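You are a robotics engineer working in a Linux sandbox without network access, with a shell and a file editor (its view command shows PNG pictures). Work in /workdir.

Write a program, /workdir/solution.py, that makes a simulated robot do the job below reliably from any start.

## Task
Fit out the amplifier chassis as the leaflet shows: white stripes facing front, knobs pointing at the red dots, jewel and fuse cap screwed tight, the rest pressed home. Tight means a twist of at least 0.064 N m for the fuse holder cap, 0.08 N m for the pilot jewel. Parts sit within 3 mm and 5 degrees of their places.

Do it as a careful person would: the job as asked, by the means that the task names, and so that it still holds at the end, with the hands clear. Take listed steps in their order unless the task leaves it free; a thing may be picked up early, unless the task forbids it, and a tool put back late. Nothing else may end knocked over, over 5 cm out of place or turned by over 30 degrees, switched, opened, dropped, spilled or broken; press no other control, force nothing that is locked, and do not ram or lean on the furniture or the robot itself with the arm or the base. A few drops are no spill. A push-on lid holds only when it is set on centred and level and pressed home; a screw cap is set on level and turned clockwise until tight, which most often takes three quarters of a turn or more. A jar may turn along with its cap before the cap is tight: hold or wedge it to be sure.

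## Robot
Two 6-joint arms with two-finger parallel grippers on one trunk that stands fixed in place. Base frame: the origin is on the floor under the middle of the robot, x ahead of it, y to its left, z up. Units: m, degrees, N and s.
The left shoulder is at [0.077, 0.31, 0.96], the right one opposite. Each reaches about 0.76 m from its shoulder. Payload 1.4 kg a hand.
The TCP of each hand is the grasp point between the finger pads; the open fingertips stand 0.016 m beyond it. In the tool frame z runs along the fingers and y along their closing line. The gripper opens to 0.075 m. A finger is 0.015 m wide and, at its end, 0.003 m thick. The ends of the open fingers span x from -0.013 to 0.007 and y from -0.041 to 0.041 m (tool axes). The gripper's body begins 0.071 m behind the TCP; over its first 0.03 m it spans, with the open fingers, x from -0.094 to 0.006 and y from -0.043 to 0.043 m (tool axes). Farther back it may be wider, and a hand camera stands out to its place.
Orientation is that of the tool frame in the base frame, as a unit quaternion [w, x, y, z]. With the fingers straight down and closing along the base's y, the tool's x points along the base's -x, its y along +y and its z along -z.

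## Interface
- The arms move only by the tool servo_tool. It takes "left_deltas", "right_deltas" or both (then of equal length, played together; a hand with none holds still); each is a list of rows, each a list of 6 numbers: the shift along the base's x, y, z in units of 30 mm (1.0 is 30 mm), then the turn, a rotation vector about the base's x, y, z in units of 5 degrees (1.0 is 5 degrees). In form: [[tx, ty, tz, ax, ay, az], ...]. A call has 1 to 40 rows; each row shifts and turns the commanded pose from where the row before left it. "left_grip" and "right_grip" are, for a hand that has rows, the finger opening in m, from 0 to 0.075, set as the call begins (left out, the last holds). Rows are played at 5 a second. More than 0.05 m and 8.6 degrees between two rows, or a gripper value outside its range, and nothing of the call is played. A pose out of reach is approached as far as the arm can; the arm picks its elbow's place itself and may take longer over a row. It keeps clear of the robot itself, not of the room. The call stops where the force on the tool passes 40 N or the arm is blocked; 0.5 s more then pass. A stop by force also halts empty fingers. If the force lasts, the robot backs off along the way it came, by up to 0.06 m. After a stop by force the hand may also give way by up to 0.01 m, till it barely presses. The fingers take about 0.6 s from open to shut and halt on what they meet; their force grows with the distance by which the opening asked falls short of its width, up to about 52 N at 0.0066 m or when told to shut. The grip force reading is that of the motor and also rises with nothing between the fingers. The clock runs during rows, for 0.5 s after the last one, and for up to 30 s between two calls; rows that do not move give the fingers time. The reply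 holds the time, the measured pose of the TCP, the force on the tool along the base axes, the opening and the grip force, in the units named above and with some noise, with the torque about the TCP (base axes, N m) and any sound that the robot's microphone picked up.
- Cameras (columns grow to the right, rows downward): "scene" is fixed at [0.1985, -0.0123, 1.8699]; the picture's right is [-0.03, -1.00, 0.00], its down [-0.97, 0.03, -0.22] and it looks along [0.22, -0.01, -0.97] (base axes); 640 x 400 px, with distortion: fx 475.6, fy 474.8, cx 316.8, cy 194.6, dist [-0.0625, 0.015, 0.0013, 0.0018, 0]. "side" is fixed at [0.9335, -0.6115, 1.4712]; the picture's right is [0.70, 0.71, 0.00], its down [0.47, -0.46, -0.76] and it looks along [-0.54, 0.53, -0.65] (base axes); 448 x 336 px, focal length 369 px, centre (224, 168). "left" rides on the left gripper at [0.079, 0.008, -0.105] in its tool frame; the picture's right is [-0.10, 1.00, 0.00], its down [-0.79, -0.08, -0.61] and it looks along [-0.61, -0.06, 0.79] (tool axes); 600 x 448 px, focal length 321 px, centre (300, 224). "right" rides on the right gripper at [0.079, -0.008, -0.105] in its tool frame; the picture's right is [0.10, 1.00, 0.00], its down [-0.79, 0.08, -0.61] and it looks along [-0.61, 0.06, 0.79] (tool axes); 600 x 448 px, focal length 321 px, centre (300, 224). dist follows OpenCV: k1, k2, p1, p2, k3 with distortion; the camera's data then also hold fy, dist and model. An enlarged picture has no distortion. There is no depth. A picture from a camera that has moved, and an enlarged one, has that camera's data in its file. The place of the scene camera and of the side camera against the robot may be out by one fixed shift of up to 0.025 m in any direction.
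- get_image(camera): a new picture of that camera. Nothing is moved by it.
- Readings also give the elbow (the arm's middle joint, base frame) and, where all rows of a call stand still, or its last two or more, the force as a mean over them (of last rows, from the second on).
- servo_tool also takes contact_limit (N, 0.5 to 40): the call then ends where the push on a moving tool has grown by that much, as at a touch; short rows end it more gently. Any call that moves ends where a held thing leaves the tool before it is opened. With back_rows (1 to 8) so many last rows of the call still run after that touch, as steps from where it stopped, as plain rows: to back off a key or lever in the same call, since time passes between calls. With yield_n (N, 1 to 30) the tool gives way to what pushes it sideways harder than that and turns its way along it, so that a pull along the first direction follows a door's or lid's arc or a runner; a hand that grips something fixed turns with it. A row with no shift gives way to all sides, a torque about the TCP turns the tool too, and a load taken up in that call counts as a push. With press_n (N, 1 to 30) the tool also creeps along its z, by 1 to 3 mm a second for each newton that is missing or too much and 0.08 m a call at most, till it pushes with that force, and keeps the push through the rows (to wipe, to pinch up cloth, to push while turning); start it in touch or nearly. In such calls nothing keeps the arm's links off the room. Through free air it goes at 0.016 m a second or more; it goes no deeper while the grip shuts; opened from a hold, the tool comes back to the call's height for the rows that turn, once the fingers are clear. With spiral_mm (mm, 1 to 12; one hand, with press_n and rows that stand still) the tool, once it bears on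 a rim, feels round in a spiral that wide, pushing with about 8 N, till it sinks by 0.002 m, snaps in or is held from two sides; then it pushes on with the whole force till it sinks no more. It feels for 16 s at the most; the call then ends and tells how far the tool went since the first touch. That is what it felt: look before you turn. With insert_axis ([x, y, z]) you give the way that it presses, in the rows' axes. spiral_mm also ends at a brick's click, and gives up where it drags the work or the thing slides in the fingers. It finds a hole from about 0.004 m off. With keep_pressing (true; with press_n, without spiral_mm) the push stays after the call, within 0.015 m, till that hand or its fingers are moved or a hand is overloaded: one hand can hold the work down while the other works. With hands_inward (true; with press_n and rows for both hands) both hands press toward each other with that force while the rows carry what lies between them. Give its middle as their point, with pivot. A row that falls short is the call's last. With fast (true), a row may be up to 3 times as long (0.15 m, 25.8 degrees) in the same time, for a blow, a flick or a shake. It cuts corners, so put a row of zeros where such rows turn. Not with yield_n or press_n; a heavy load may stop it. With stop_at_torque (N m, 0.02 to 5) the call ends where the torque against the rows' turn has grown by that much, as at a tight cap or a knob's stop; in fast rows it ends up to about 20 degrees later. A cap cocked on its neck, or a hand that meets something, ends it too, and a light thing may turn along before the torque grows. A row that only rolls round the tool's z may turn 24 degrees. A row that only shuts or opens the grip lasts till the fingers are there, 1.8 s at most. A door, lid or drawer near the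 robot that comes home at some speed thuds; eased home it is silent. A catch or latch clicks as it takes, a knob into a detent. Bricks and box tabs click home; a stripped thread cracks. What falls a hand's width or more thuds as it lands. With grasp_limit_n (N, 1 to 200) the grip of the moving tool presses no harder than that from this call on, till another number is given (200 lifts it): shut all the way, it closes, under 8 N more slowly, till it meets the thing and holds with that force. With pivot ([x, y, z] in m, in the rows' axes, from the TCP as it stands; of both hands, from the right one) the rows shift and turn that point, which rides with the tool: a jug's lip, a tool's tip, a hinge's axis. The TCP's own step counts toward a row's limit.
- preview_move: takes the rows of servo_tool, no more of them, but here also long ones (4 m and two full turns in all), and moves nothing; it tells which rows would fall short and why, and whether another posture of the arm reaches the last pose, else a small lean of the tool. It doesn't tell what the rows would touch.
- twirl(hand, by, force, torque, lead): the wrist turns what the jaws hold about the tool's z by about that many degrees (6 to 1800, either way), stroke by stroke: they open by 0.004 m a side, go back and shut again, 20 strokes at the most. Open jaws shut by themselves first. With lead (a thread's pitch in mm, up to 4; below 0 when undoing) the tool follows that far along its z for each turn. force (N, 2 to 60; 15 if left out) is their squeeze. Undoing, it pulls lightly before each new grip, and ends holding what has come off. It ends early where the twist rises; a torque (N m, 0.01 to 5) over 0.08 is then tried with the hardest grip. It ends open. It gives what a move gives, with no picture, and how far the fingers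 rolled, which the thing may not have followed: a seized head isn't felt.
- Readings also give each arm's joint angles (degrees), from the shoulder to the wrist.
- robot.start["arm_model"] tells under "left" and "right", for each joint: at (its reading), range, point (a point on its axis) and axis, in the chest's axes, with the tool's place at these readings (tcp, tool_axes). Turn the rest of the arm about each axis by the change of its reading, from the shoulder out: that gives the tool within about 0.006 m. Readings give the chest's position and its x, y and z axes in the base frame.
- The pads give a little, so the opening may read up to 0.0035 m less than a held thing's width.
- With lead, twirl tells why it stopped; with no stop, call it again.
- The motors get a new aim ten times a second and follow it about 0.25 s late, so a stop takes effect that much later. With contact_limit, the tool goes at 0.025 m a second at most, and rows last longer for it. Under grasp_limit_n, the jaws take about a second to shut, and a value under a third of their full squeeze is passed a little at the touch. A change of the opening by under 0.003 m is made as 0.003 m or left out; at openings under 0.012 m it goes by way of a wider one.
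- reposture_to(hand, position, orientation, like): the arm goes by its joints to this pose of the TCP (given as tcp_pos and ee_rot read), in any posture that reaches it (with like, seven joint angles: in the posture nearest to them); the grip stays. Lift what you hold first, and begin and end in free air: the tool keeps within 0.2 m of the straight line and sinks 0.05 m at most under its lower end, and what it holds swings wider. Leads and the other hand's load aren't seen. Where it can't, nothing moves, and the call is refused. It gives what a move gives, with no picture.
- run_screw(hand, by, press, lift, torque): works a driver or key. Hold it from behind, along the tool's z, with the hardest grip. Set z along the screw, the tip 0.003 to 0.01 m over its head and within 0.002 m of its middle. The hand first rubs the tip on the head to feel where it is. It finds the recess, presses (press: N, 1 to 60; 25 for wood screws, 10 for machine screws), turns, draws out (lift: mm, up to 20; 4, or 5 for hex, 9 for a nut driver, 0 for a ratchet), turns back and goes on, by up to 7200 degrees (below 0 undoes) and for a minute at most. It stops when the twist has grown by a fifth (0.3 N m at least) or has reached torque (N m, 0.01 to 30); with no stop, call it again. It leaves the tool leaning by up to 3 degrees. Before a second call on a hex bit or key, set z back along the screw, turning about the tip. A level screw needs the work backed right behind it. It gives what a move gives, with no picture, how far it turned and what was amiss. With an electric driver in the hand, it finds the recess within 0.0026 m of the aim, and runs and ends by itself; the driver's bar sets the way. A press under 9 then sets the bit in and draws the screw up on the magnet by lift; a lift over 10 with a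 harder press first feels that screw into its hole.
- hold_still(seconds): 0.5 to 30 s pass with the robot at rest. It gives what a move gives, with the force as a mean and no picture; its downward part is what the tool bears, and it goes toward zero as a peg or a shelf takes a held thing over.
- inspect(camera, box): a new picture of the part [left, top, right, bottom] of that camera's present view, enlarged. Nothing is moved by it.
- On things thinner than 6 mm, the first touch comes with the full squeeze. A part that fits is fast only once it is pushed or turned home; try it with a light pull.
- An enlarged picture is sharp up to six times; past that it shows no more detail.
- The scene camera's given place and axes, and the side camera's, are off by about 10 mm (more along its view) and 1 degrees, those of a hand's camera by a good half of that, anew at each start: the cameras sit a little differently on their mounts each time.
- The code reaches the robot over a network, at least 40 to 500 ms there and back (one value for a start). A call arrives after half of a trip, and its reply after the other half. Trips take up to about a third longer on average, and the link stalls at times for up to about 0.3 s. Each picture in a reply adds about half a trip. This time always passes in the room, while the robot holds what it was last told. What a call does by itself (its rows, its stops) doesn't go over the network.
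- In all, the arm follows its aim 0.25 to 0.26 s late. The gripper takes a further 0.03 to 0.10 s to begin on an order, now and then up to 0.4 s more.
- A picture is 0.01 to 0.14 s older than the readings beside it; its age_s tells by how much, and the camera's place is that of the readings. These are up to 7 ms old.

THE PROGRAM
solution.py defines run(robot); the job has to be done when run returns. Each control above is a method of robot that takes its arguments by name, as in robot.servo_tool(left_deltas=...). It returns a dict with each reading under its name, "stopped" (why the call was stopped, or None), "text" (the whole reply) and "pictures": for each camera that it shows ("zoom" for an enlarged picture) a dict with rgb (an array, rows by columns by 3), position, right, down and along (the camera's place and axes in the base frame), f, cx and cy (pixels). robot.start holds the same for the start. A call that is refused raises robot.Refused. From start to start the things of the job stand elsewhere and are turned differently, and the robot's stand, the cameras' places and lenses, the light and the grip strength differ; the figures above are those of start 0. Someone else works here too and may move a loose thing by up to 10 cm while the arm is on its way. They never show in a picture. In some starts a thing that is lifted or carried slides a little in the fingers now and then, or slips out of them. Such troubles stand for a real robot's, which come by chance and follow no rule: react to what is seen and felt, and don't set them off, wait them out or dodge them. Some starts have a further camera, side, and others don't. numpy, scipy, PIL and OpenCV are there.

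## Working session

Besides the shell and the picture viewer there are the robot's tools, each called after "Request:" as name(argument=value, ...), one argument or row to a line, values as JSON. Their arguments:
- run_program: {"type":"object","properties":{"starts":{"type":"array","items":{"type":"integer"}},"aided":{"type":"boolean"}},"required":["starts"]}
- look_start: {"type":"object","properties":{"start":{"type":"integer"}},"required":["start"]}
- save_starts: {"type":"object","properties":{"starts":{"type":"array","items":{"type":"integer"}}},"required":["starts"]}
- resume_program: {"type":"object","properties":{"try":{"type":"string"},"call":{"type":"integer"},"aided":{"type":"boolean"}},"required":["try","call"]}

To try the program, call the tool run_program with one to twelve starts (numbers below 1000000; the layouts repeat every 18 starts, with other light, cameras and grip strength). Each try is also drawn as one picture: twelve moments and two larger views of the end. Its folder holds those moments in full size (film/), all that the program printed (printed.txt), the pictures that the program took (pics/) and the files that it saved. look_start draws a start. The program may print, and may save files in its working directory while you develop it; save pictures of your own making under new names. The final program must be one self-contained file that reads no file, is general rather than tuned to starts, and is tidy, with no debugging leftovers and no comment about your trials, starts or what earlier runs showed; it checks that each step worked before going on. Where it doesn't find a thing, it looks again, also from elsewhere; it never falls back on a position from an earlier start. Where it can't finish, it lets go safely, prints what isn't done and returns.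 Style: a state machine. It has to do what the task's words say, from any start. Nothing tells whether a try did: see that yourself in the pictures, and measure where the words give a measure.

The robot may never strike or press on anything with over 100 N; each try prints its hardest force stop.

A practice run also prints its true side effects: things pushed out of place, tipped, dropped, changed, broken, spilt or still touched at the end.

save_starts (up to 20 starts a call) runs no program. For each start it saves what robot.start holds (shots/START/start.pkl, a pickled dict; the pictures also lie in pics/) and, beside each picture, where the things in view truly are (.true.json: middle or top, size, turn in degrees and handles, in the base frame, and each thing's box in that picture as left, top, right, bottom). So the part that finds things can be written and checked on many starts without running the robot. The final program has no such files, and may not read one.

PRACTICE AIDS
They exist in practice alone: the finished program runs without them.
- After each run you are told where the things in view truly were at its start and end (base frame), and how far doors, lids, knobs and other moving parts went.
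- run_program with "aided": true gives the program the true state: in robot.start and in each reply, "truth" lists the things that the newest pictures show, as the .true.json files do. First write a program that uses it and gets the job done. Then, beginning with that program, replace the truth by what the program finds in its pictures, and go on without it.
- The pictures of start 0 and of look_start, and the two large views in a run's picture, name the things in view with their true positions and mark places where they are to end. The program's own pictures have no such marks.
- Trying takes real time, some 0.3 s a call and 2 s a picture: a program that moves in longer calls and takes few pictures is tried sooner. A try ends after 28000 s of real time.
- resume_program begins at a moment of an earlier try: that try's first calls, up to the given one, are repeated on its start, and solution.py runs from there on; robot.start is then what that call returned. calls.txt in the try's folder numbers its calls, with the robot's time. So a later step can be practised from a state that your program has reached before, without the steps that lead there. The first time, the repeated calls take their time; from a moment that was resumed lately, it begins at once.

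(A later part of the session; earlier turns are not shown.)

```bash
cd /workdir; ls; ls src dev runs; wc -l src/* dev/*.py
```

```text
dev
pics
runs
shots
solution.py
src
start0
dev:
004_start0.loc
004_start4.loc
base0.py
build.py
cal0.py
cal1.py
cal2.py
fr0.py
fr1.py
fr2.py
geo0.py
geo1.py
ink_a.npy
ink_b.npy
jac.py
kin0.py
ld.py
loc0.py
log.py
m_cal.py
m_survey.py
mont.py
ortho0.py
ortho_a.npy
ortho_b.npy
plot.py
sh.py
sol.py
st0.py
tmpl0.py
tmpl1.py
tr.sh
v
warp.npy
x1.py
x2.py
x3.py
x4.py
x5.py
x6.py
x7.py
x8.py
x9.py
x_base.py

runs:
003_start0
004_start0
004_start4
005_start0
006_start0
006_start11
007_start0
008_start0
009_start0
010_start0
011_start0
012_start0
013_start0
014_start0
015_start0
016_start0

src:
00_head.py
10_kin.py
20_view.py
30_room.py
50_robot.py
   103 src/00_head.py
   131 src/10_kin.py
   193 src/20_view.py
    97 src/30_room.py
   255 src/50_robot.py
    51 dev/base0.py
    18 dev/build.py
    46 dev/cal0.py
    27 dev/cal1.py
    42 dev/cal2.py
    16 dev/fr0.py
    11 dev/fr1.py
    12 dev/fr2.py
    31 dev/geo0.py
    16 dev/geo1.py
     5 dev/jac.py
    22 dev/kin0.py
    12 dev/ld.py
    84 dev/loc0.py
    35 dev/log.py
    56 dev/m_cal.py
    24 dev/m_survey.py
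    16 dev/mont.py
    19 dev/ortho0.py
    11 dev/plot.py
     8 dev/sh.py
   816 dev/sol.py
     9 dev/st0.py
    46 dev/tmpl0.py
    13 dev/tmpl1.py
    23 dev/x1.py
    17 dev/x2.py
    14 dev/x3.py
    10 dev/x4.py
    17 dev/x5.py
    23 dev/x6.py
    18 dev/x7.py
    17 dev/x8.py
    13 dev/x9.py
    76 dev/x_base.py
  2453 total
```

```bash
cd /workdir; cat src/00_head.py src/10_kin.py src/20_view.py
```

```text
"""Fit out the amplifier chassis in the order of the leaflet.

All poses are 4 x 4 matrices in the frame of the chassis: origin in the middle of its top plate,
x to the back, y to the left, z up. The lettering on the plate ties every camera, and through the
hand cameras both arms, to that frame. Lengths are in metres and angles in radians.
"""
import base64
import zlib
from dataclasses import dataclass, field

import cv2
import numpy as np
from scipy.optimize import least_squares

MM = 1e-3
DEG = np.pi / 180
UP = np.array([0.0, 0.0, 1.0])
SIDES = {"left": 1, "right": -1}


class Trouble(Exception):
    """A step did not work out; the state machine looks again and goes on from what it sees."""


def trace(*args):  #DEV
    pass  #DEV


# ---------------------------------------------------------------------------------------------
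# Rigid motions
# ---------------------------------------------------------------------------------------------

def unit(v):
    return v / np.maximum(np.linalg.norm(v, axis=-1, keepdims=True), 1e-12)


def wrap(angle):
    return (angle + np.pi) % (2 * np.pi) - np.pi


def rotation(vector):
    return cv2.Rodrigues(np.array(vector, float))[0]


def rotation_vector(matrix):
    skew = np.array([matrix[2, 1] - matrix[1, 2], matrix[0, 2] - matrix[2, 0], matrix[1, 0] - matrix[0, 1]]) / 2
    sine = np.linalg.norm(skew)
    return skew * np.arctan2(sine, (np.trace(matrix[:3, :3]) - 1) / 2) / max(sine, 1e-12)


def frame(axes=np.eye(3), origin=(0, 0, 0)):
    """Pose(s) from axes (as columns) and origin."""
    axes, origin = np.asarray(axes, float), np.asarray(origin, float)
    pose = np.zeros(np.broadcast_shapes(axes.shape[:-2], origin.shape[:-1]) + (4, 4))
    pose[..., :3, :3], pose[..., :3, 3], pose[..., 3, 3] = axes, origin, 1
    return pose


def turn(axis, angle):
    """Pose(s) of a turn about the axis with that index."""
    angle = np.asarray(angle, float)
    pose = np.tile(np.eye(4), angle.shape + (1, 1))
    i, j = (axis + 1) % 3, (axis + 2) % 3
    pose[..., i, i] = pose[..., j, j] = np.cos(angle)
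    pose[..., j, i], pose[..., i, j] = np.sin(angle), -np.sin(angle)
    return pose


def shift(x=0.0, y=0.0, z=0.0):
    return frame(origin=np.stack(np.broadcast_arrays(x, y, z), -1))


def nudge(six):
    """Pose from a shift and a rotation vector."""
    return frame(rotation(six[3:]), six[:3])


def invert(pose):
    axes = np.swapaxes(pose[..., :3, :3], -1, -2)
    return frame(axes, -(axes @ pose[..., :3, 3:])[..., 0])


def carry(pose, points):
    """Points given in the frame of the pose(s), in the outer frame."""
    points = np.asarray(points, float)
    moved = points @ np.swapaxes(pose[..., :3, :3], -1, -2)
    return moved + (pose[..., :3, 3] if points.ndim == 1 else pose[..., None, :3, 3])


def gap(start, end):
    """Shift and rotation vector, both in the outer axes, that lead from one pose to another."""
    return np.r_[end[:3, 3] - start[:3, 3], rotation_vector(end[:3, :3] @ start[:3, :3].T)]


def advance(pose, six):
    """The pose after a shift and a turn about its own origin, both in the outer axes."""
    return frame(rotation(six[3:]) @ pose[:3, :3], pose[:3, 3] + six[:3])


def heading(pose):
    return np.arctan2(pose[..., 1, 0], pose[..., 0, 0])


# ---------------------------------------------------------------------------------------------
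# Kinematics of one arm, from the point where its first axis is level with the shoulder
# ---------------------------------------------------------------------------------------------

SHOULDER, UPPER_ARM, WRIST, PALM, TCP_OFFSET = 0.02, 0.264, 0.074, 0.1663, 0.044
FOREARM, FOREARM_CRANK = np.hypot(0.245, 0.06), np.arctan2(0.06, 0.245)
# Joints: swivel, shoulder, elbow (0 = stretched), wrist pitch, wrist yaw, roll.
JOINT_LOW = np.array([-110, -40, 0, -88, -88, -118]) * DEG
JOINT_HIGH = np.array([110, 118, 161, 88, 88, 118]) * DEG
STIFFNESS = np.array([80, 80, 80, 10, 10, 10])
MOST_GIVE = np.array([8.5, 9, 8.5, 7.5, 7.5, 7.5]) * DEG


def link_frames(q):
    """Frames of the six links and of the tool for joint angles q."""
    swivel = turn(2, q[..., 0])
    upper = swivel @ shift(x=SHOULDER) @ turn(1, q[..., 1])
    fore = upper @ shift(z=UPPER_ARM) @ turn(1, q[..., 2])
    pitch = fore @ shift(z=FOREARM) @ turn(1, q[..., 3] + FOREARM_CRANK)
    yaw = pitch @ shift(z=WRIST) @ turn(0, -q[..., 4])
    roll = yaw @ turn(2, q[..., 5])
    return swivel, upper, fore, pitch, yaw, roll, roll @ shift(TCP_OFFSET, 0, PALM)


def forward(q):
    return link_frames(q)[-1]


def inverse(tool):
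    """Joint angles (elbow up) for tool poses; the elbow angle is below 0 where they are too far."""
    x, z = tool[..., :3, 0], tool[..., :3, 2]
    centre = tool[..., :3, 3] - PALM * z - TCP_OFFSET * x
    swivel = np.arctan2(centre[..., 1], centre[..., 0])
    out = np.stack([np.cos(swivel), np.sin(swivel), 0 * swivel], -1)
    dip = np.arctan2(-z[..., 2], (z * out).sum(-1))
    yaw = np.arcsin(np.clip(out[..., 0] * z[..., 1] - out[..., 1] * z[..., 0], -1, 1))
    reach = np.hypot(centre[..., 0], centre[..., 1]) - WRIST * np.cos(dip) - SHOULDER
    height = centre[..., 2] + WRIST * np.sin(dip)
    cosine = (reach ** 2 + height ** 2 - UPPER_ARM ** 2 - FOREARM ** 2) / (2 * UPPER_ARM * FOREARM)
    elbow = np.where(cosine > 1, 1 - cosine, np.arccos(np.clip(cosine, -1, 1)))
    shoulder = np.arctan2(reach, height) - np.arctan2(FOREARM * np.sin(elbow), UPPER_ARM + FOREARM * np.cos(elbow))
    pitch = wrap(dip + np.pi / 2 - shoulder - elbow - FOREARM_CRANK)
    level = -out * np.sin(dip)[..., None] - UP * np.cos(dip)[..., None]
    roll = np.arctan2((np.cross(level, x) * z).sum(-1), (level * x).sum(-1))
    return np.stack([swivel, shoulder, elbow, pitch, yaw, roll], -1)


def jacobian(q):
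    """The tool's shift and turn (rows) for a turn of each joint (columns)."""
    *links, tool = link_frames(q)
    axes = [links[0][..., :3, 2], *[link[..., :3, 1] for link in links[1:4]], -links[4][..., :3, 0], links[5][..., :3, 2]]
    return np.stack([np.concatenate([np.cross(axis, (tool - link)[..., :3, 3]), axis], -1)
                     for axis, link in zip(axes, links)], -1)


def joint_room(q):
    """The least angle between the joints and their limits; a nearly stretched elbow counts as one."""
    room = np.minimum(q - JOINT_LOW, JOINT_HIGH - q)
    room[..., 2] = np.minimum((q[..., 2] - 8 * DEG) / 2, room[..., 2])
    room[..., 4] -= 8 * DEG
    return room.min(-1)


def gravity_torques(q):
    """Rough torque of the links' weight on each joint, in N m."""
    links = link_frames(q)
    weights = [(1, 13.0, (0, 0, 0.13)), (2, 10.0, (0, 0, 0.125)), (3, 4.4, (0, 0, 0.037)),
               (4, 4.0, (0, 0, 0.02)), (5, 6.4, (0.004, 0, 0.07))]
    axes = [links[0][..., :3, 2], *[link[..., :3, 1] for link in links[1:4]], -links[4][..., :3, 0], links[5][..., :3, 2]]
    torques = np.zeros(q.shape)
    for link, weight, centre in weights:
        at = carry(links[link], centre)
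        for joint in range(1, link + 1):
            lever = at - links[joint][..., :3, 3]
            torques[..., joint] += weight * (lever[..., 0] * axes[joint][..., 1] - lever[..., 1] * axes[joint][..., 0])
    return torques


class ArmModel:
    """How the true arm differs from its readings, fitted to sightings of the chassis.

    The 30 numbers: the arm's base, the joints' zeros, the camera's mount, the joints' give under
    the arm's weight and their play under it.
    """
    MEAN = np.r_[np.zeros(18), np.array([0, .07, 0, .3, .25, 0, 0, 0, 0, .04, .07, .14]) * DEG]
    SPREAD = np.r_[.04, .04, .03, np.array([1.2, 1.2, 2.5, 1.2, 1, 1, 1.5, 2, 2]) * DEG, .003, .003, .005,
                   np.array([.5, .5, .5, .001, .03, .05, .15, .2, .001, .001, .001, .001, .03, .04, .05]) * DEG]
    BACKLASH = np.array([.095, 0, 0, 0, .03, .02]) * DEG

    def __init__(self, base, mount):
        self.nominal_base, self.nominal_mount = base, mount
        self.values = self.MEAN.copy()
        self.sightings = []

    @property
    def base(self):
        return self.nominal_base @ nudge(self.values[:6])

    @property
    def mount(self):
        return self.nominal_mount @ nudge(self.values[12:18])

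    def joint_error(self, torques):
        return self.values[6:12] + self.values[18:24] * torques + self.values[24:] * np.tanh(torques / .05)

    def tool(self, q, lag=0.0):
        """True tool pose at the motor angles q, the links lagging by `lag` within their backlash."""
        return self.base @ forward(q - lag + self.joint_error(gravity_torques(q)))

    def motor_angles(self, tool, exact=True):
        q = inverse(invert(self.base) @ tool)
        rough = q - self.values[6:12]
        return q - self.joint_error(gravity_torques(rough)) if exact else rough

    def learn(self, q, lag, camera, covariance):
        """Takes in a true pose of the hand camera, with its covariance in the camera's own axes."""
        noise = np.diag(np.r_[[.3 * MM] * 3, [.05 * DEG] * 3] ** 2)
        weight = np.linalg.cholesky(np.linalg.inv(covariance + noise)).T
        self.sightings.append((q - lag, gravity_torques(q), invert(camera), weight))
        angles, torques, seen, weights = map(np.array, zip(*self.sightings[:16], *self.sightings[16:][-50:]))

        def misfit(scaled):
            self.values = self.MEAN + scaled * self.SPREAD
            off = seen @ self.base @ forward(angles + self.joint_error(torques)) @ self.mount
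            six = np.c_[off[:, :3, 3], (off[:, [2, 0, 1], [1, 2, 0]] - off[:, [1, 2, 0], [2, 0, 1]]) / 2]
            errors = (weights @ six[..., None]).ravel()
            return np.r_[errors / (1 + (errors / 3) ** 2) ** .25, scaled]

        misfit(least_squares(misfit, (self.values - self.MEAN) / self.SPREAD, max_nfev=12, ftol=1e-3).x)


# ---------------------------------------------------------------------------------------------
# Pictures, and where they were taken from
# ---------------------------------------------------------------------------------------------

@dataclass
class View:
    """A pinhole picture. The pose's axes are the picture's right, its down and its line of sight."""
    rgb: np.ndarray
    focal: float
    centre: np.ndarray
    pose: np.ndarray

    @classmethod
    def of(cls, picture):
        axes = np.array([picture["right"], picture["down"], picture["along"]], float).T
        left, _, right = np.linalg.svd(axes)
        return cls(picture["rgb"], picture["f"], np.array([picture["cx"], picture["cy"]]) - .5,
                   frame(left @ right, picture["position"]))

    def at(self, pose):
        return View(self.rgb, self.focal, self.centre, pose)

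    @property
    def size(self):
        return np.array(self.rgb.shape[1::-1])

    @property
    def eye(self):
        return self.pose[:3, 3]

    @property
    def matrix(self):
        """The 3 x 4 projection matrix."""
        lens = np.array([[self.focal, 0, self.centre[0]], [0, self.focal, self.centre[1]], [0, 0, 1]])
        return lens @ invert(self.pose)[:3]

    def depth(self, points):
        return (np.asarray(points) - self.eye) @ self.pose[:3, 2]

    def project(self, points):
        local = (np.asarray(points) - self.eye) @ self.pose[:3, :3]
        return local[..., :2] / np.maximum(local[..., 2:], 1e-3) * self.focal + self.centre

    def shows(self, pixels, border=0):
        return ((pixels >= border) & (pixels <= self.size - 1 - border)).all(-1)

    def on_level(self, pixels, height):
        """Where the rays through these pixels meet the level plane at that height."""
        flat = (np.asarray(pixels, float) - self.centre) / self.focal
        rays = flat @ self.pose[:3, :2].T + self.pose[:3, 2]
        return self.eye + rays * (height - self.eye[2]) / rays[..., 2:]

    def homography(self, other):
        """Maps this view's pixels to those of another one that is taken from the same place."""
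        return other.matrix[:, :3] @ np.linalg.inv(self.matrix[:, :3])


def top_view(eye, height, low, high, resolution):
    """An empty view from `eye` that maps a level rectangle to scale, x up and y to the left."""
    pose = frame([[0, -1, 0], [-1, 0, 0], [0, 0, -1]], eye)
    size = np.ceil((np.array(high) - low)[::-1] * resolution).astype(int)
    centre = (np.array(high) - eye[:2])[::-1] * resolution
    return View(np.zeros((size[1], size[0], 3), np.uint8), resolution * (eye[2] - height), centre, pose)


def stitch(target, tiles):
    """Fills a view from others that are taken from the same place; what none shows stays black."""
    for tile in tiles:
        mapping, size = target.homography(tile), tuple(target.size)
        picture = cv2.warpPerspective(tile.rgb, mapping, size, flags=cv2.WARP_INVERSE_MAP | cv2.INTER_CUBIC,
                                      borderMode=cv2.BORDER_REPLICATE)
        shown = cv2.warpPerspective(np.ones(tile.rgb.shape[:2], np.uint8), mapping, size,
                                    flags=cv2.WARP_INVERSE_MAP | cv2.INTER_NEAREST) > 0
        target.rgb[shown] = np.maximum(picture[shown], 1)
    return target


# The lettering and the dial dots on the top plate: one bit a pixel, 4 pixels a millimetre.
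LETTERING = """
@@LETTERING@@
"""


class Lettering:
    """Finds where a picture was taken from by the lettering on the chassis."""
    TO_PLATE = np.array([[0, -.25 * MM, 99.875 * MM], [-.25 * MM, 0, 179.875 * MM], [0, 0, 0], [0, 0, 1]])
    DOT = 28

    def __init__(self):
        bits = np.frombuffer(zlib.decompress(base64.b64decode(LETTERING)), np.uint8)
        ink = np.unpackbits(bits).reshape(800, 1440)
        self.ink = ink.astype(np.float32)
        self.patches = []
        for x, y, w, h, _ in cv2.connectedComponentsWithStats(cv2.dilate(ink, np.ones((3, 13), np.uint8)))[2][1:]:
            if w < 40:
                self.patches.append((x + (w - self.DOT) // 2, y + (h - self.DOT) // 2, self.DOT, self.DOT))
            else:
                count = round(w / 55)
                self.patches += [(x + i * w // count, y - 4, w // count, h + 8) for i in range(count)]
        self.points = np.array([self.TO_PLATE[:3] @ [x + w / 2 - .5, y + h / 2 - .5, 1] for x, y, w, h in self.patches])

    def guesses(self, view, span, rolls, scales):
        """Poses near the view's own at which the lettering as a whole lines up, the best first."""
        shrink = min(1.0, 600 * view.depth((-.03, 0, 0)) / view.focal)
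        grey = cv2.resize(view.rgb[..., 1], None, fx=shrink, fy=shrink, interpolation=cv2.INTER_AREA).astype(np.float32)
        paper = cv2.morphologyEx(grey, cv2.MORPH_CLOSE, np.ones((4, 4), np.uint8))
        ground = cv2.erode(paper, np.ones((7, 7), np.uint8))
        marks = np.minimum((paper - grey) / (paper + 30), .25) * (ground > .7 * paper) * (ground > 60)
        marks = cv2.GaussianBlur(marks, (0, 0), 1.5)
        marks -= cv2.GaussianBlur(marks, (0, 0), 6)
        focal, soft = view.focal * shrink, cv2.GaussianBlur(self.ink, (0, 0), 3)
        rim, found = int(span * focal), []
        canvas = np.array([[shrink, 0, rim + (shrink - 1) / 2], [0, shrink, rim + (shrink - 1) / 2], [0, 0, 1]])
        for roll in rolls:
            for scale in scales:
                pose = shift(*(scale - 1) * view.eye) @ turn(2, roll) @ view.pose
                model = cv2.warpPerspective(soft, canvas @ view.at(pose).matrix @ self.TO_PLATE,
                                            (grey.shape[1] + 2 * rim, grey.shape[0] + 2 * rim))
                model = cv2.GaussianBlur(model, (0, 0), 1.2)
                score = cv2.matchTemplate(model, marks, cv2.TM_CCORR) / np.sqrt((model ** 2).sum() + 1e-6)
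                for _ in range(3):
                    _, best, _, (u, v) = cv2.minMaxLoc(score)
                    cv2.circle(score, (u, v), 6, 0, -1)
                    middle = view.at(pose).project((-.03, 0, 0))
                    rays = unit(np.c_[(middle + np.array([[0, 0], [rim - u, rim - v]]) / shrink - view.centre) / view.focal, [1, 1]])
                    found.append((best, pose @ frame(rotation(np.cross(rays[1], rays[0])))))
        return [pose for _, pose in sorted(found, key=lambda item: -item[0])]

    def match(self, view, grey, radius, least):
        """Points of the plate and their pixels, sought within `radius` quarter millimetres."""
        mapping = view.matrix @ self.TO_PLATE
        points, pixels = [], []
        for point, (x, y, w, h) in zip(self.points, self.patches):
            corners = np.array([[x, y, 1], [x + w, y, 1], [x, y + h, 1], [x + w, y + h, 1]]) @ mapping.T
            if corners[:, 2].min() < .02 or (w == self.DOT and radius > 16):
                continue
            corners = corners[:, :2] / corners[:, 2:]
            if not view.shows(corners).all():
                continue
            steps = np.array([(corners[1] - corners[0]) / w, (corners[2] - corners[0]) / h])
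            blur = np.maximum(.8 * np.sqrt(np.diag(np.linalg.inv(steps @ steps.T))), .8)
            if blur.max() > (6 if w == self.DOT else 9):
                continue
            model = cv2.GaussianBlur(self.ink[y - 16:y + h + 16, x - 16:x + w + 16], (0, 0), blur[0], sigmaY=blur[1])
            window = cv2.warpPerspective(grey, mapping @ [[1, 0, x - radius], [0, 1, y - radius], [0, 0, 1.0]],
                                         (w + 2 * radius, h + 2 * radius), flags=cv2.WARP_INVERSE_MAP | cv2.INTER_CUBIC,
                                         borderMode=cv2.BORDER_REPLICATE)
            score = cv2.matchTemplate(window, -model[16:-16, 16:-16], cv2.TM_CCOEFF_NORMED)
            _, best, _, (u, v) = cv2.minMaxLoc(score)
            if best > least and 0 < u < 2 * radius and 0 < v < 2 * radius:
                off = np.array([u + peak_offset(score[v, u - 1:u + 2]), v + peak_offset(score[v - 1:v + 2, u])]) - radius
                points.append(point)
                pixels.append(view.project(point + self.TO_PLATE[:3, :2] @ off))
        return np.array(points), np.array(pixels)

    def refine(self, view, spread, wide=True):
        """The view's true pose, its covariance in the camera's axes and the number of marks seen.

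        `spread` tells how far the view's own pose may be off, as a distance and an angle.
        """
        grey = view.rgb[..., 1].astype(np.float32)
        spread, six = np.repeat(spread, 3), np.zeros(6)
        rounds = [(36, 3, .5), (20, 2, .6), (10, .7, .7), (6, .4, .8)]
        for radius, tolerance, least in rounds[0 if wide else 1:]:
            points, pixels = self.match(view.at(view.pose @ nudge(six)), grey, radius, least)
            if len(points) < 4:
                return None

            def misfit(six):
                errors = (view.at(view.pose @ nudge(six)).project(points) - pixels).ravel() / tolerance
                return np.r_[np.sign(errors) * np.sqrt(np.log1p(errors ** 2)), six / spread]

            fit = least_squares(misfit, six, x_scale=[.2, .2, .2, 1, 1, 1], max_nfev=25, ftol=1e-4)
            six = fit.x
        agreeing = int((np.abs(fit.fun[:-6]).reshape(-1, 2).max(1) < 1.2).sum())
        if agreeing < max(4, .7 * len(points)):
            return None
        return view.pose @ nudge(six), np.linalg.inv(fit.jac.T @ fit.jac), agreeing

    def locate(self, view, span, rolls, scales, spread):
        """As refine, for a view whose pose may be off by the angle `span`."""
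        for pose in self.guesses(view, span, rolls, scales)[:10]:
            found = self.refine(view.at(pose), spread)
            if found and found[2] >= 24:
                return found
        return None


def peak_offset(three):
    """Where the parabola through three scores peaks, from the middle one."""
    return .5 * (three[0] - three[2]) / min(three[0] - 2 * three[1] + three[2], -1e-9)
```

```bash
cd /workdir; cat src/30_room.py src/50_robot.py
```

```text
# ---------------------------------------------------------------------------------------------
# What stands in the arms' way
# ---------------------------------------------------------------------------------------------

TABLE, TRAY = -58 * MM, -42 * MM


@dataclass
class Solid:
    """A box, widened all round its own z by a radius; a cylinder is such a box without width."""
    pose: np.ndarray
    half: np.ndarray
    radius: float = 0.0

    @classmethod
    def box(cls, low, high, pose=np.eye(4)):
        low, high = np.array(low) * MM, np.array(high) * MM
        return cls(pose @ shift(*(low + high) / 2), (high - low) / 2)

    @classmethod
    def cylinder(cls, pose, radius, foot, top):
        return cls(pose @ shift(z=(foot + top) / 2), np.array([0, 0, (top - foot) / 2]), radius)

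    def moved(self, motion):
        return Solid(motion @ self.pose, self.half, self.radius)

    def distance(self, points):
        x, y, z = np.moveaxis(np.abs((points - self.pose[:3, 3]) @ self.pose[:3, :3]) - self.half, -1, 0)
        side = np.hypot(np.maximum(x, 0), np.maximum(y, 0)) + np.minimum(np.maximum(x, y), 0) - self.radius
        return np.hypot(np.maximum(side, 0), np.maximum(z, 0)) + np.minimum(np.maximum(side, z), 0)

    def bounds(self):
        axes = np.abs(self.pose[:3, :3])
        reach = axes @ self.half + self.radius * np.hypot(axes[:, 0], axes[:, 1])
        return self.pose[:3, 3] - reach, self.pose[:3, 3] + reach


def clearance(balls, solids, horizon=.02):
    """The least distance, up to the horizon, between each set of balls (x, y, z, radius) and the solids."""
    least = np.minimum(balls[..., 2] - balls[..., 3] - TABLE, horizon).ravel()
    flat = balls.reshape(-1, 4)
    if len(flat):
        low, high = (flat[:, :3] - flat[:, 3:] - horizon).T.copy(), (flat[:, :3] + flat[:, 3:] + horizon).T.copy()
        lowest, highest = low.min(1), high.max(1)
        for solid in solids:
            start, end = solid.bounds()
            if (lowest < end).all() and (highest > start).all():
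                near = np.flatnonzero((low[2] < end[2]) & (low[1] < end[1]) & (high[1] > start[1])
                                      & (low[0] < end[0]) & (high[0] > start[0]))
                least[near] = np.minimum(least[near], solid.distance(flat[near, :3]) - flat[near, 3])
    return least.reshape(balls.shape[:-1]).min(-1, initial=horizon)


def carry_balls(poses, balls):
    centres = carry(poses, balls[:, :3])
    return np.concatenate([centres, np.broadcast_to(balls[:, 3:], centres.shape[:-1] + (1,))], -1)


# Balls that fill a finger (y from its pad outwards) and the rest of the hand, in the tool's frame.
FINGER = MM * np.array([(x, radius, z, radius) for z, radius, row in [
    (14.5, 1.5, (5.5, 1, -3.5)), (11, 2, (5, -7)), (7, 2.5, (4.5, -3, -10)), (-1, 3.5, (3.5, -7, -17)),
    (-11, 5, (2, -12, -25)), (-23, 7, (0, -17, -34)), (-38, 11, (-4, -26, -48)), (-55, 14, (-7, -32, -57, -82)),
] for x in row])
BODY = MM * np.array([(x, y, -73, 19) for x in (-9, -34, -59, -83) for y in (-26, 0, 26)] + [
    (-44, 0, -105, 35), (-44, 0, -135, 35), (-44, 0, -166, 44), (5, 0, -122, 15), (30, 0, -125, 15),
    (56, 0, -128, 15), (88, 0, -128, 26), (80, 0, -112, 21)])


def hand_balls(opening):
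    finger = FINGER + (0, opening / 2, 0, 0)
    return np.vstack([finger, finger * (1, -1, 1, 1), BODY])


def arm_balls(base, q):
    """Balls along the upper arm, the forearm and the wrist."""
    _, upper, fore, pitch, *_ = link_frames(q)
    rows = [(upper, (0, .09, .18), .06), (fore, (0, .06, .12, .18), .055), (pitch, (0, .06), .05)]
    return np.concatenate([carry_balls(base @ link, np.array([(0, 0, z, radius) for z in heights]))
                           for link, heights, radius in rows], -2)


# The chassis: where its sockets are, how high they stand and how wide they are.
OCTAL_SOCKETS = [(60, 50), (60, -12), (60, -74), (-12, 125)]
NOVAL_SOCKETS = [(-2, 20), (-2, -43), (-2, -106)]
SHAFTS = [(-62, -12), (-62, -74), (-62, -136)]
PILOT, FUSE_HOLDER = (-62, 75), (-68, 150)
CHASSIS = [
    Solid.box((-100, -180, -58), (100, 180, 0)),
    Solid.box((27, 93, 0), (97, 173, 62)),
    Solid.box((33, -174, 0), (91, -117, 50)),
    Solid.box((128, -215, -58), (300, 215, 0)),
    Solid.box((0, -215, 0), (100, 215, 400), shift(.128, 0, TABLE) @ turn(1, 15 * DEG)),
] + [Solid.cylinder(shift(x * MM, y * MM), radius * MM, 0, height * MM) for places, radius, height in [
    (OCTAL_SOCKETS, 17, 12.5), (NOVAL_SOCKETS, 11.2, 9), (SHAFTS, 4, 14), ([PILOT], 8, 10), ([FUSE_HOLDER], 7, 10),
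] for x, y in places]


# ---------------------------------------------------------------------------------------------
# The robot: cameras and arms in the frame of the chassis
# ---------------------------------------------------------------------------------------------

class Camera:
    """Takes enlarged pictures of places."""

    def __init__(self, robot, name):
        picture = robot.start["pictures"][name]
        self.robot, self.name = robot, name
        self.whole, self.distortion = View.of(picture), picture.get("dist", (0, 0))[:2]

    def place(self, read=None):
        """The camera's true pose, given the one that came with its latest picture."""
        raise NotImplementedError

    def outline(self):
        """The camera's whole view from where it is now, without a new picture."""
        return self.whole.at(self.place())

    def raw_pixels(self, points):
        view = self.outline()
        flat = np.clip((view.project(points) - view.centre) / view.focal, -1.5, 1.5)
        square = (flat ** 2).sum(-1, keepdims=True)
        return view.centre + view.focal * flat * (1 + self.distortion[0] * square + self.distortion[1] * square ** 2)

    def take(self, middle, zoom):
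        half = self.whole.size / zoom / 2
        middle = np.clip(middle, half, self.whole.size - half)
        box = [round(float(edge), 2) for edge in (*(middle - half), *(middle + half))]
        view = View.of(self.robot.inspect(camera=self.name, box=box)["pictures"]["zoom"])
        return view.at(self.place(view.pose))

    def shoot(self, points, most=6.0):
        """One picture of these points, as large as it can be."""
        pixels = np.clip(self.raw_pixels(points), 0, self.whole.size)
        low, high = pixels.min(0), pixels.max(0)
        return self.take((low + high) / 2, np.clip((self.whole.size / (high - low + 6)).min(), 1.05, most))

    def map(self, height, low, high, resolution):
        """A top view of a level rectangle, pieced together from as many pictures as it takes."""
        view = self.outline()
        grid = np.stack(np.meshgrid(*np.linspace(low, high, 40).T, height), -1).reshape(-1, 3)
        zoom = np.clip(resolution * np.median(view.depth(grid)) / view.focal, 1.05, 6)
        pixels = self.raw_pixels(grid)
        pixels, step = pixels[view.shows(pixels)], .9 * view.size / zoom
        tiles = []
        if len(pixels):
            count = np.ceil((np.ptp(pixels, axis=0) + 1) / step)
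            corner = (pixels.min(0) + pixels.max(0) - count * step) / 2
            tiles = [self.take(corner + (cell + .5) * step, zoom) for cell in np.unique((pixels - corner) // step, axis=0)]
        return stitch(top_view(tiles[0].eye if tiles else view.eye, height, low, high, resolution), tiles)


class FixedCamera(Camera):
    """A camera in the room."""

    def __init__(self, robot, name, base):
        super().__init__(robot, name)
        self.pose = base @ self.whole.pose

    def place(self, read=None):
        return self.pose

    def register(self, lettering):
        """Finds the camera's true pose by the lettering; tells whether that worked."""
        ahead = carry(self.pose @ invert(self.whole.pose), (.58, 0, 0))[:2]
        view = self.map(0, ahead - (.2, .42), ahead + (.2, .42), 1200)
        found = lettering.locate(view, .26, np.arange(-15, 16, 3) * DEG, [1], (.03, .03))
        if found:
            self.pose = found[0] @ invert(view.pose) @ self.pose
            view = self.map(0, (-.1, -.17), (.05, .17), 2400)
            found = lettering.refine(view, (.05, .05), False)
        if found:
            self.pose = found[0] @ invert(view.pose) @ self.pose
        return bool(found)


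class HandCamera(Camera):
    def __init__(self, robot, arm):
        super().__init__(robot, arm.side)
        self.arm = arm

    def place(self, read=None):
        if read is not None:
            self.arm.track(read @ invert(self.arm.model.nominal_mount))
        return self.arm.tool @ self.arm.model.mount


class Arm:
    """One arm with its gripper and its camera, moved and read in true poses."""
    ROW = np.array([.03] * 3 + [5 * DEG] * 3)
    OPEN = .075

    def __init__(self, robot, side, base):
        self.robot, self.side = robot, side
        self.origin = shift(.06, .3 * SIDES[side], .96)
        self.camera = HandCamera(robot, self)
        self.q, self.lag, self.opening = None, np.zeros(6), self.OPEN
        self.aim = self.read(robot.start)
        self.model = ArmModel(base @ self.origin, invert(self.aim) @ self.camera.whole.pose)

    def read(self, reply):
        w, *axis = reply[self.side + "_ee_rot"]
        angle = 2 * np.arctan2(np.linalg.norm(axis), w)
        reading = frame(rotation(unit(np.array(axis)) * angle), reply[self.side + "_tcp_pos"])
        self.width, self.force = reply[self.side + "_grip_width"], np.array(reply[self.side + "_ft_force"])
        self.track(reading)
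        return reading

    def track(self, reading):
        q = inverse(invert(self.origin) @ reading)
        if self.q is not None:
            self.lag = np.clip(self.lag + q - self.q, -ArmModel.BACKLASH, ArmModel.BACKLASH)
        self.q, self.reading = q, reading

    @property
    def tool(self):
        return self.model.tool(self.q, self.lag)

    def call(self, control, **arguments):
        reply = getattr(self.robot, control)(**arguments)
        reading = self.read(reply)
        if reply["stopped"] or control != "servo_tool" or "press_n" in arguments:
            self.aim = reading
        return reply

    def play(self, steps, grip=None, **options):
        """Plays steps of the aim, given in the robot's axes; tells why they were cut short, if so."""
        if grip is not None:
            self.opening = options[self.side + "_grip"] = float(np.clip(grip, 0, self.OPEN))
        for first in range(0, len(steps), 40):
            rows = np.array(steps[first:first + 40])
            for row in rows:
                self.aim = advance(self.aim, row)
            self.reply = self.call("servo_tool", **{self.side + "_deltas": (rows / self.ROW).tolist()}, **options)
            if self.reply["stopped"]:
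                return self.reply["stopped"]
        return None

    def steps_through(self, angles, start=None):
        """Steps of the aim through these motor angles."""
        aims = [self.aim if start is None else start, *(self.origin @ forward(np.asarray(angles)))]
        steps = []
        for before, after in zip(aims, aims[1:]):
            step = gap(before, after)
            count = int(max(np.linalg.norm(step[:3]) / .048, np.linalg.norm(step[3:]) / (8.4 * DEG))) + 1
            steps += [step / count] * count
        return steps

    def follow(self, waypoints, pace=1.0, **options):
        """Moves through motor angles along straight lines between them, easing in and out."""
        angles = np.array([self.q, *waypoints])
        fine = np.concatenate([np.linspace(a, b, 12, endpoint=False) for a, b in zip(angles, angles[1:])] + [angles[-1:]])
        tools = forward(fine)
        lengths = [max(np.linalg.norm(step[:3]) / .036, np.linalg.norm(step[3:]) / (7 * DEG), 1e-6)
                   for step in map(gap, tools, tools[1:])]
        along = np.r_[0, np.cumsum(lengths)]
        speeds = np.ones(int(along[-1] / pace) + 2)
        speeds[[0, -1]] = .5
        stations = np.cumsum(speeds) / speeds.sum() * along[-1]
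        rows = np.stack([np.interp(stations, along, joint) for joint in fine.T], -1)
        return self.play(self.steps_through(rows), **options)

    @property
    def slack(self):
        """How far the joints rest off their aim."""
        return inverse(invert(self.origin) @ self.aim) - self.q

    def glide(self, tool, speed=.06, **options):
        """Moves along a straight line to a true pose."""
        start = self.tool
        whole = gap(start, tool)
        count = int(max(np.linalg.norm(whole[:3]), .25 * np.linalg.norm(whole[3:])) / (.2 * speed)) + 1
        tools = np.array([advance(start, whole * (i + 1) / count) for i in range(count)])
        return self.play(self.steps_through(self.model.motor_angles(tools)), **options)

    def step(self, motion, gain=.8, rows=1, **options):
        """Shifts the aim by a small motion of the true pose, keeping what the joints' friction holds back."""
        change = self.model.motor_angles(advance(self.tool, gain * motion)) - self.model.motor_angles(self.tool)
        return self.play(self.steps_through(self.q + self.slack + np.linspace(0, change, rows + 1)[1:]), **options)

    def settle(self, tool, tolerance=.6 * MM, tries=5, upright=2.0):
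        """Shifts the aim till the tool rests at a true pose; tells how far it is still off."""
        for attempt in range(tries + 1):
            off = gap(self.tool, tool)
            error = max(np.hypot(*off[:2]), abs(off[2]) / upright, .04 * np.linalg.norm(off[3:]))
            if error < tolerance or attempt == tries:
                trace("settle", attempt, (off[:3] / MM).round(1), (off[3:] / DEG).round(1))  #DEV
                return error
            self.step(off)

    def give(self, q, force, point):
        """How far the aim has to lie beyond the motor angles q for the hand to press with forces at a point."""
        axes, lever = self.model.base[:3, :3], point - self.model.tool(q)[:3, 3]
        return np.concatenate([force @ axes, np.cross(lever, force) @ axes], -1) @ jacobian(q) / STIFFNESS

    def thrust(self, q, force, point):
        """The most upright push with that downward part which the soft joints can give, if any."""
        lean = np.stack(np.meshgrid(*[np.linspace(-1, 1, 41)] * 2), -1).reshape(-1, 2)
        forces = force * np.c_[lean, -np.ones(len(lean))]
        give = self.give(q, forces, point)
        able = (np.abs(give) < MOST_GIVE).all(1) & (np.linalg.norm(forces, axis=1) < 35) & (joint_room(q + give) > -3 * DEG)
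        return forces[able][np.argmin(np.linalg.norm(lean[able], axis=1))] if able.any() else None

    def press(self, q, force, point, rest=1):
        return self.play(self.steps_through([q + self.give(q, np.array(force, float), point)]) + [np.zeros(6)] * rest)

    def balls(self, q, load=None):
        """Balls that fill the hand, what it holds and the arm at these motor angles."""
        hand = hand_balls(self.opening if load is None else self.width)
        held = carry_balls(self.model.tool(q), hand if load is None else np.vstack([hand, load]))
        return np.concatenate([held, arm_balls(self.model.base, q)], -2)

    def route(self, goal, solids, load=None):
        """Waypoints to motor angles that keep clear of the solids, with as little rise as will do."""
        def raised(q, rise):
            return np.clip(q + np.array([0, -1, 0, .6, 0, 0]) * rise * DEG, JOINT_LOW + 2 * DEG, JOINT_HIGH - 2 * DEG)

        ends = np.array([self.q, goal])
        tight = clearance(self.balls(ends, load), solids)
        rises = (0, 4, 8, 13, 19, 26, 35)
        for first, second in sorted(((a, b) for a in rises for b in rises), key=lambda pair: sum(pair) + max(pair)):
            corners = np.array([self.q, raised(self.q, first), raised(goal, second), goal])
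            path = np.concatenate([np.linspace(a, b, 2 + int(np.abs(b - a).max() / (1.5 * DEG)))
                                   for a, b in zip(corners, corners[1:])])
            balls = self.balls(path, load)
            away = np.linalg.norm(balls[:, None, 0, :3] - balls[[0, -1], 0, :3], axis=-1)
            if (clearance(balls, solids) >= np.minimum((tight + .15 * away).min(1) - 1.5 * MM, .015)).all():
                return corners[1:]
        return None

    def outlooks(self, target, distances, solids, count=4000):
        """Motor angles at which the camera has the target beside the fingers, and its poses there."""
        low, high = (-np.pi, 0, -np.pi, 12 * DEG, distances[0]), (np.pi, 70 * DEG, np.pi, 24 * DEG, distances[1])
        yaw, pitch, roll, tilt, distance = np.random.default_rng(0).uniform(low, high, (count, 5)).T
        axes = turn(2, yaw) @ turn(1, np.pi - pitch) @ turn(2, roll)
        cameras = axes @ self.model.mount @ turn(0, tilt)
        eyes = target - cameras[:, :3, 2] * distance[:, None]
        q = self.model.motor_angles(shift(*(eyes - cameras[:, :3, 3]).T) @ axes)
        able = joint_room(q) > 8 * DEG
        able[able] = clearance(self.balls(q[able]), solids, .04) > .035
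        return q[able], eyes[able]

    def grip(self, opening, rows=1, **options):
        return self.play([np.zeros(6)] * rows, opening, **options)

    def sight(self, lettering, view, spread=(.004, .015), wide=False):
        """Corrects the arm's model by the lettering in a picture that its camera has just taken."""
        found = lettering.refine(view, spread, wide)
        if found and found[2] >= 10:
            self.model.learn(self.q, self.lag, *found[:2])
        return found
```

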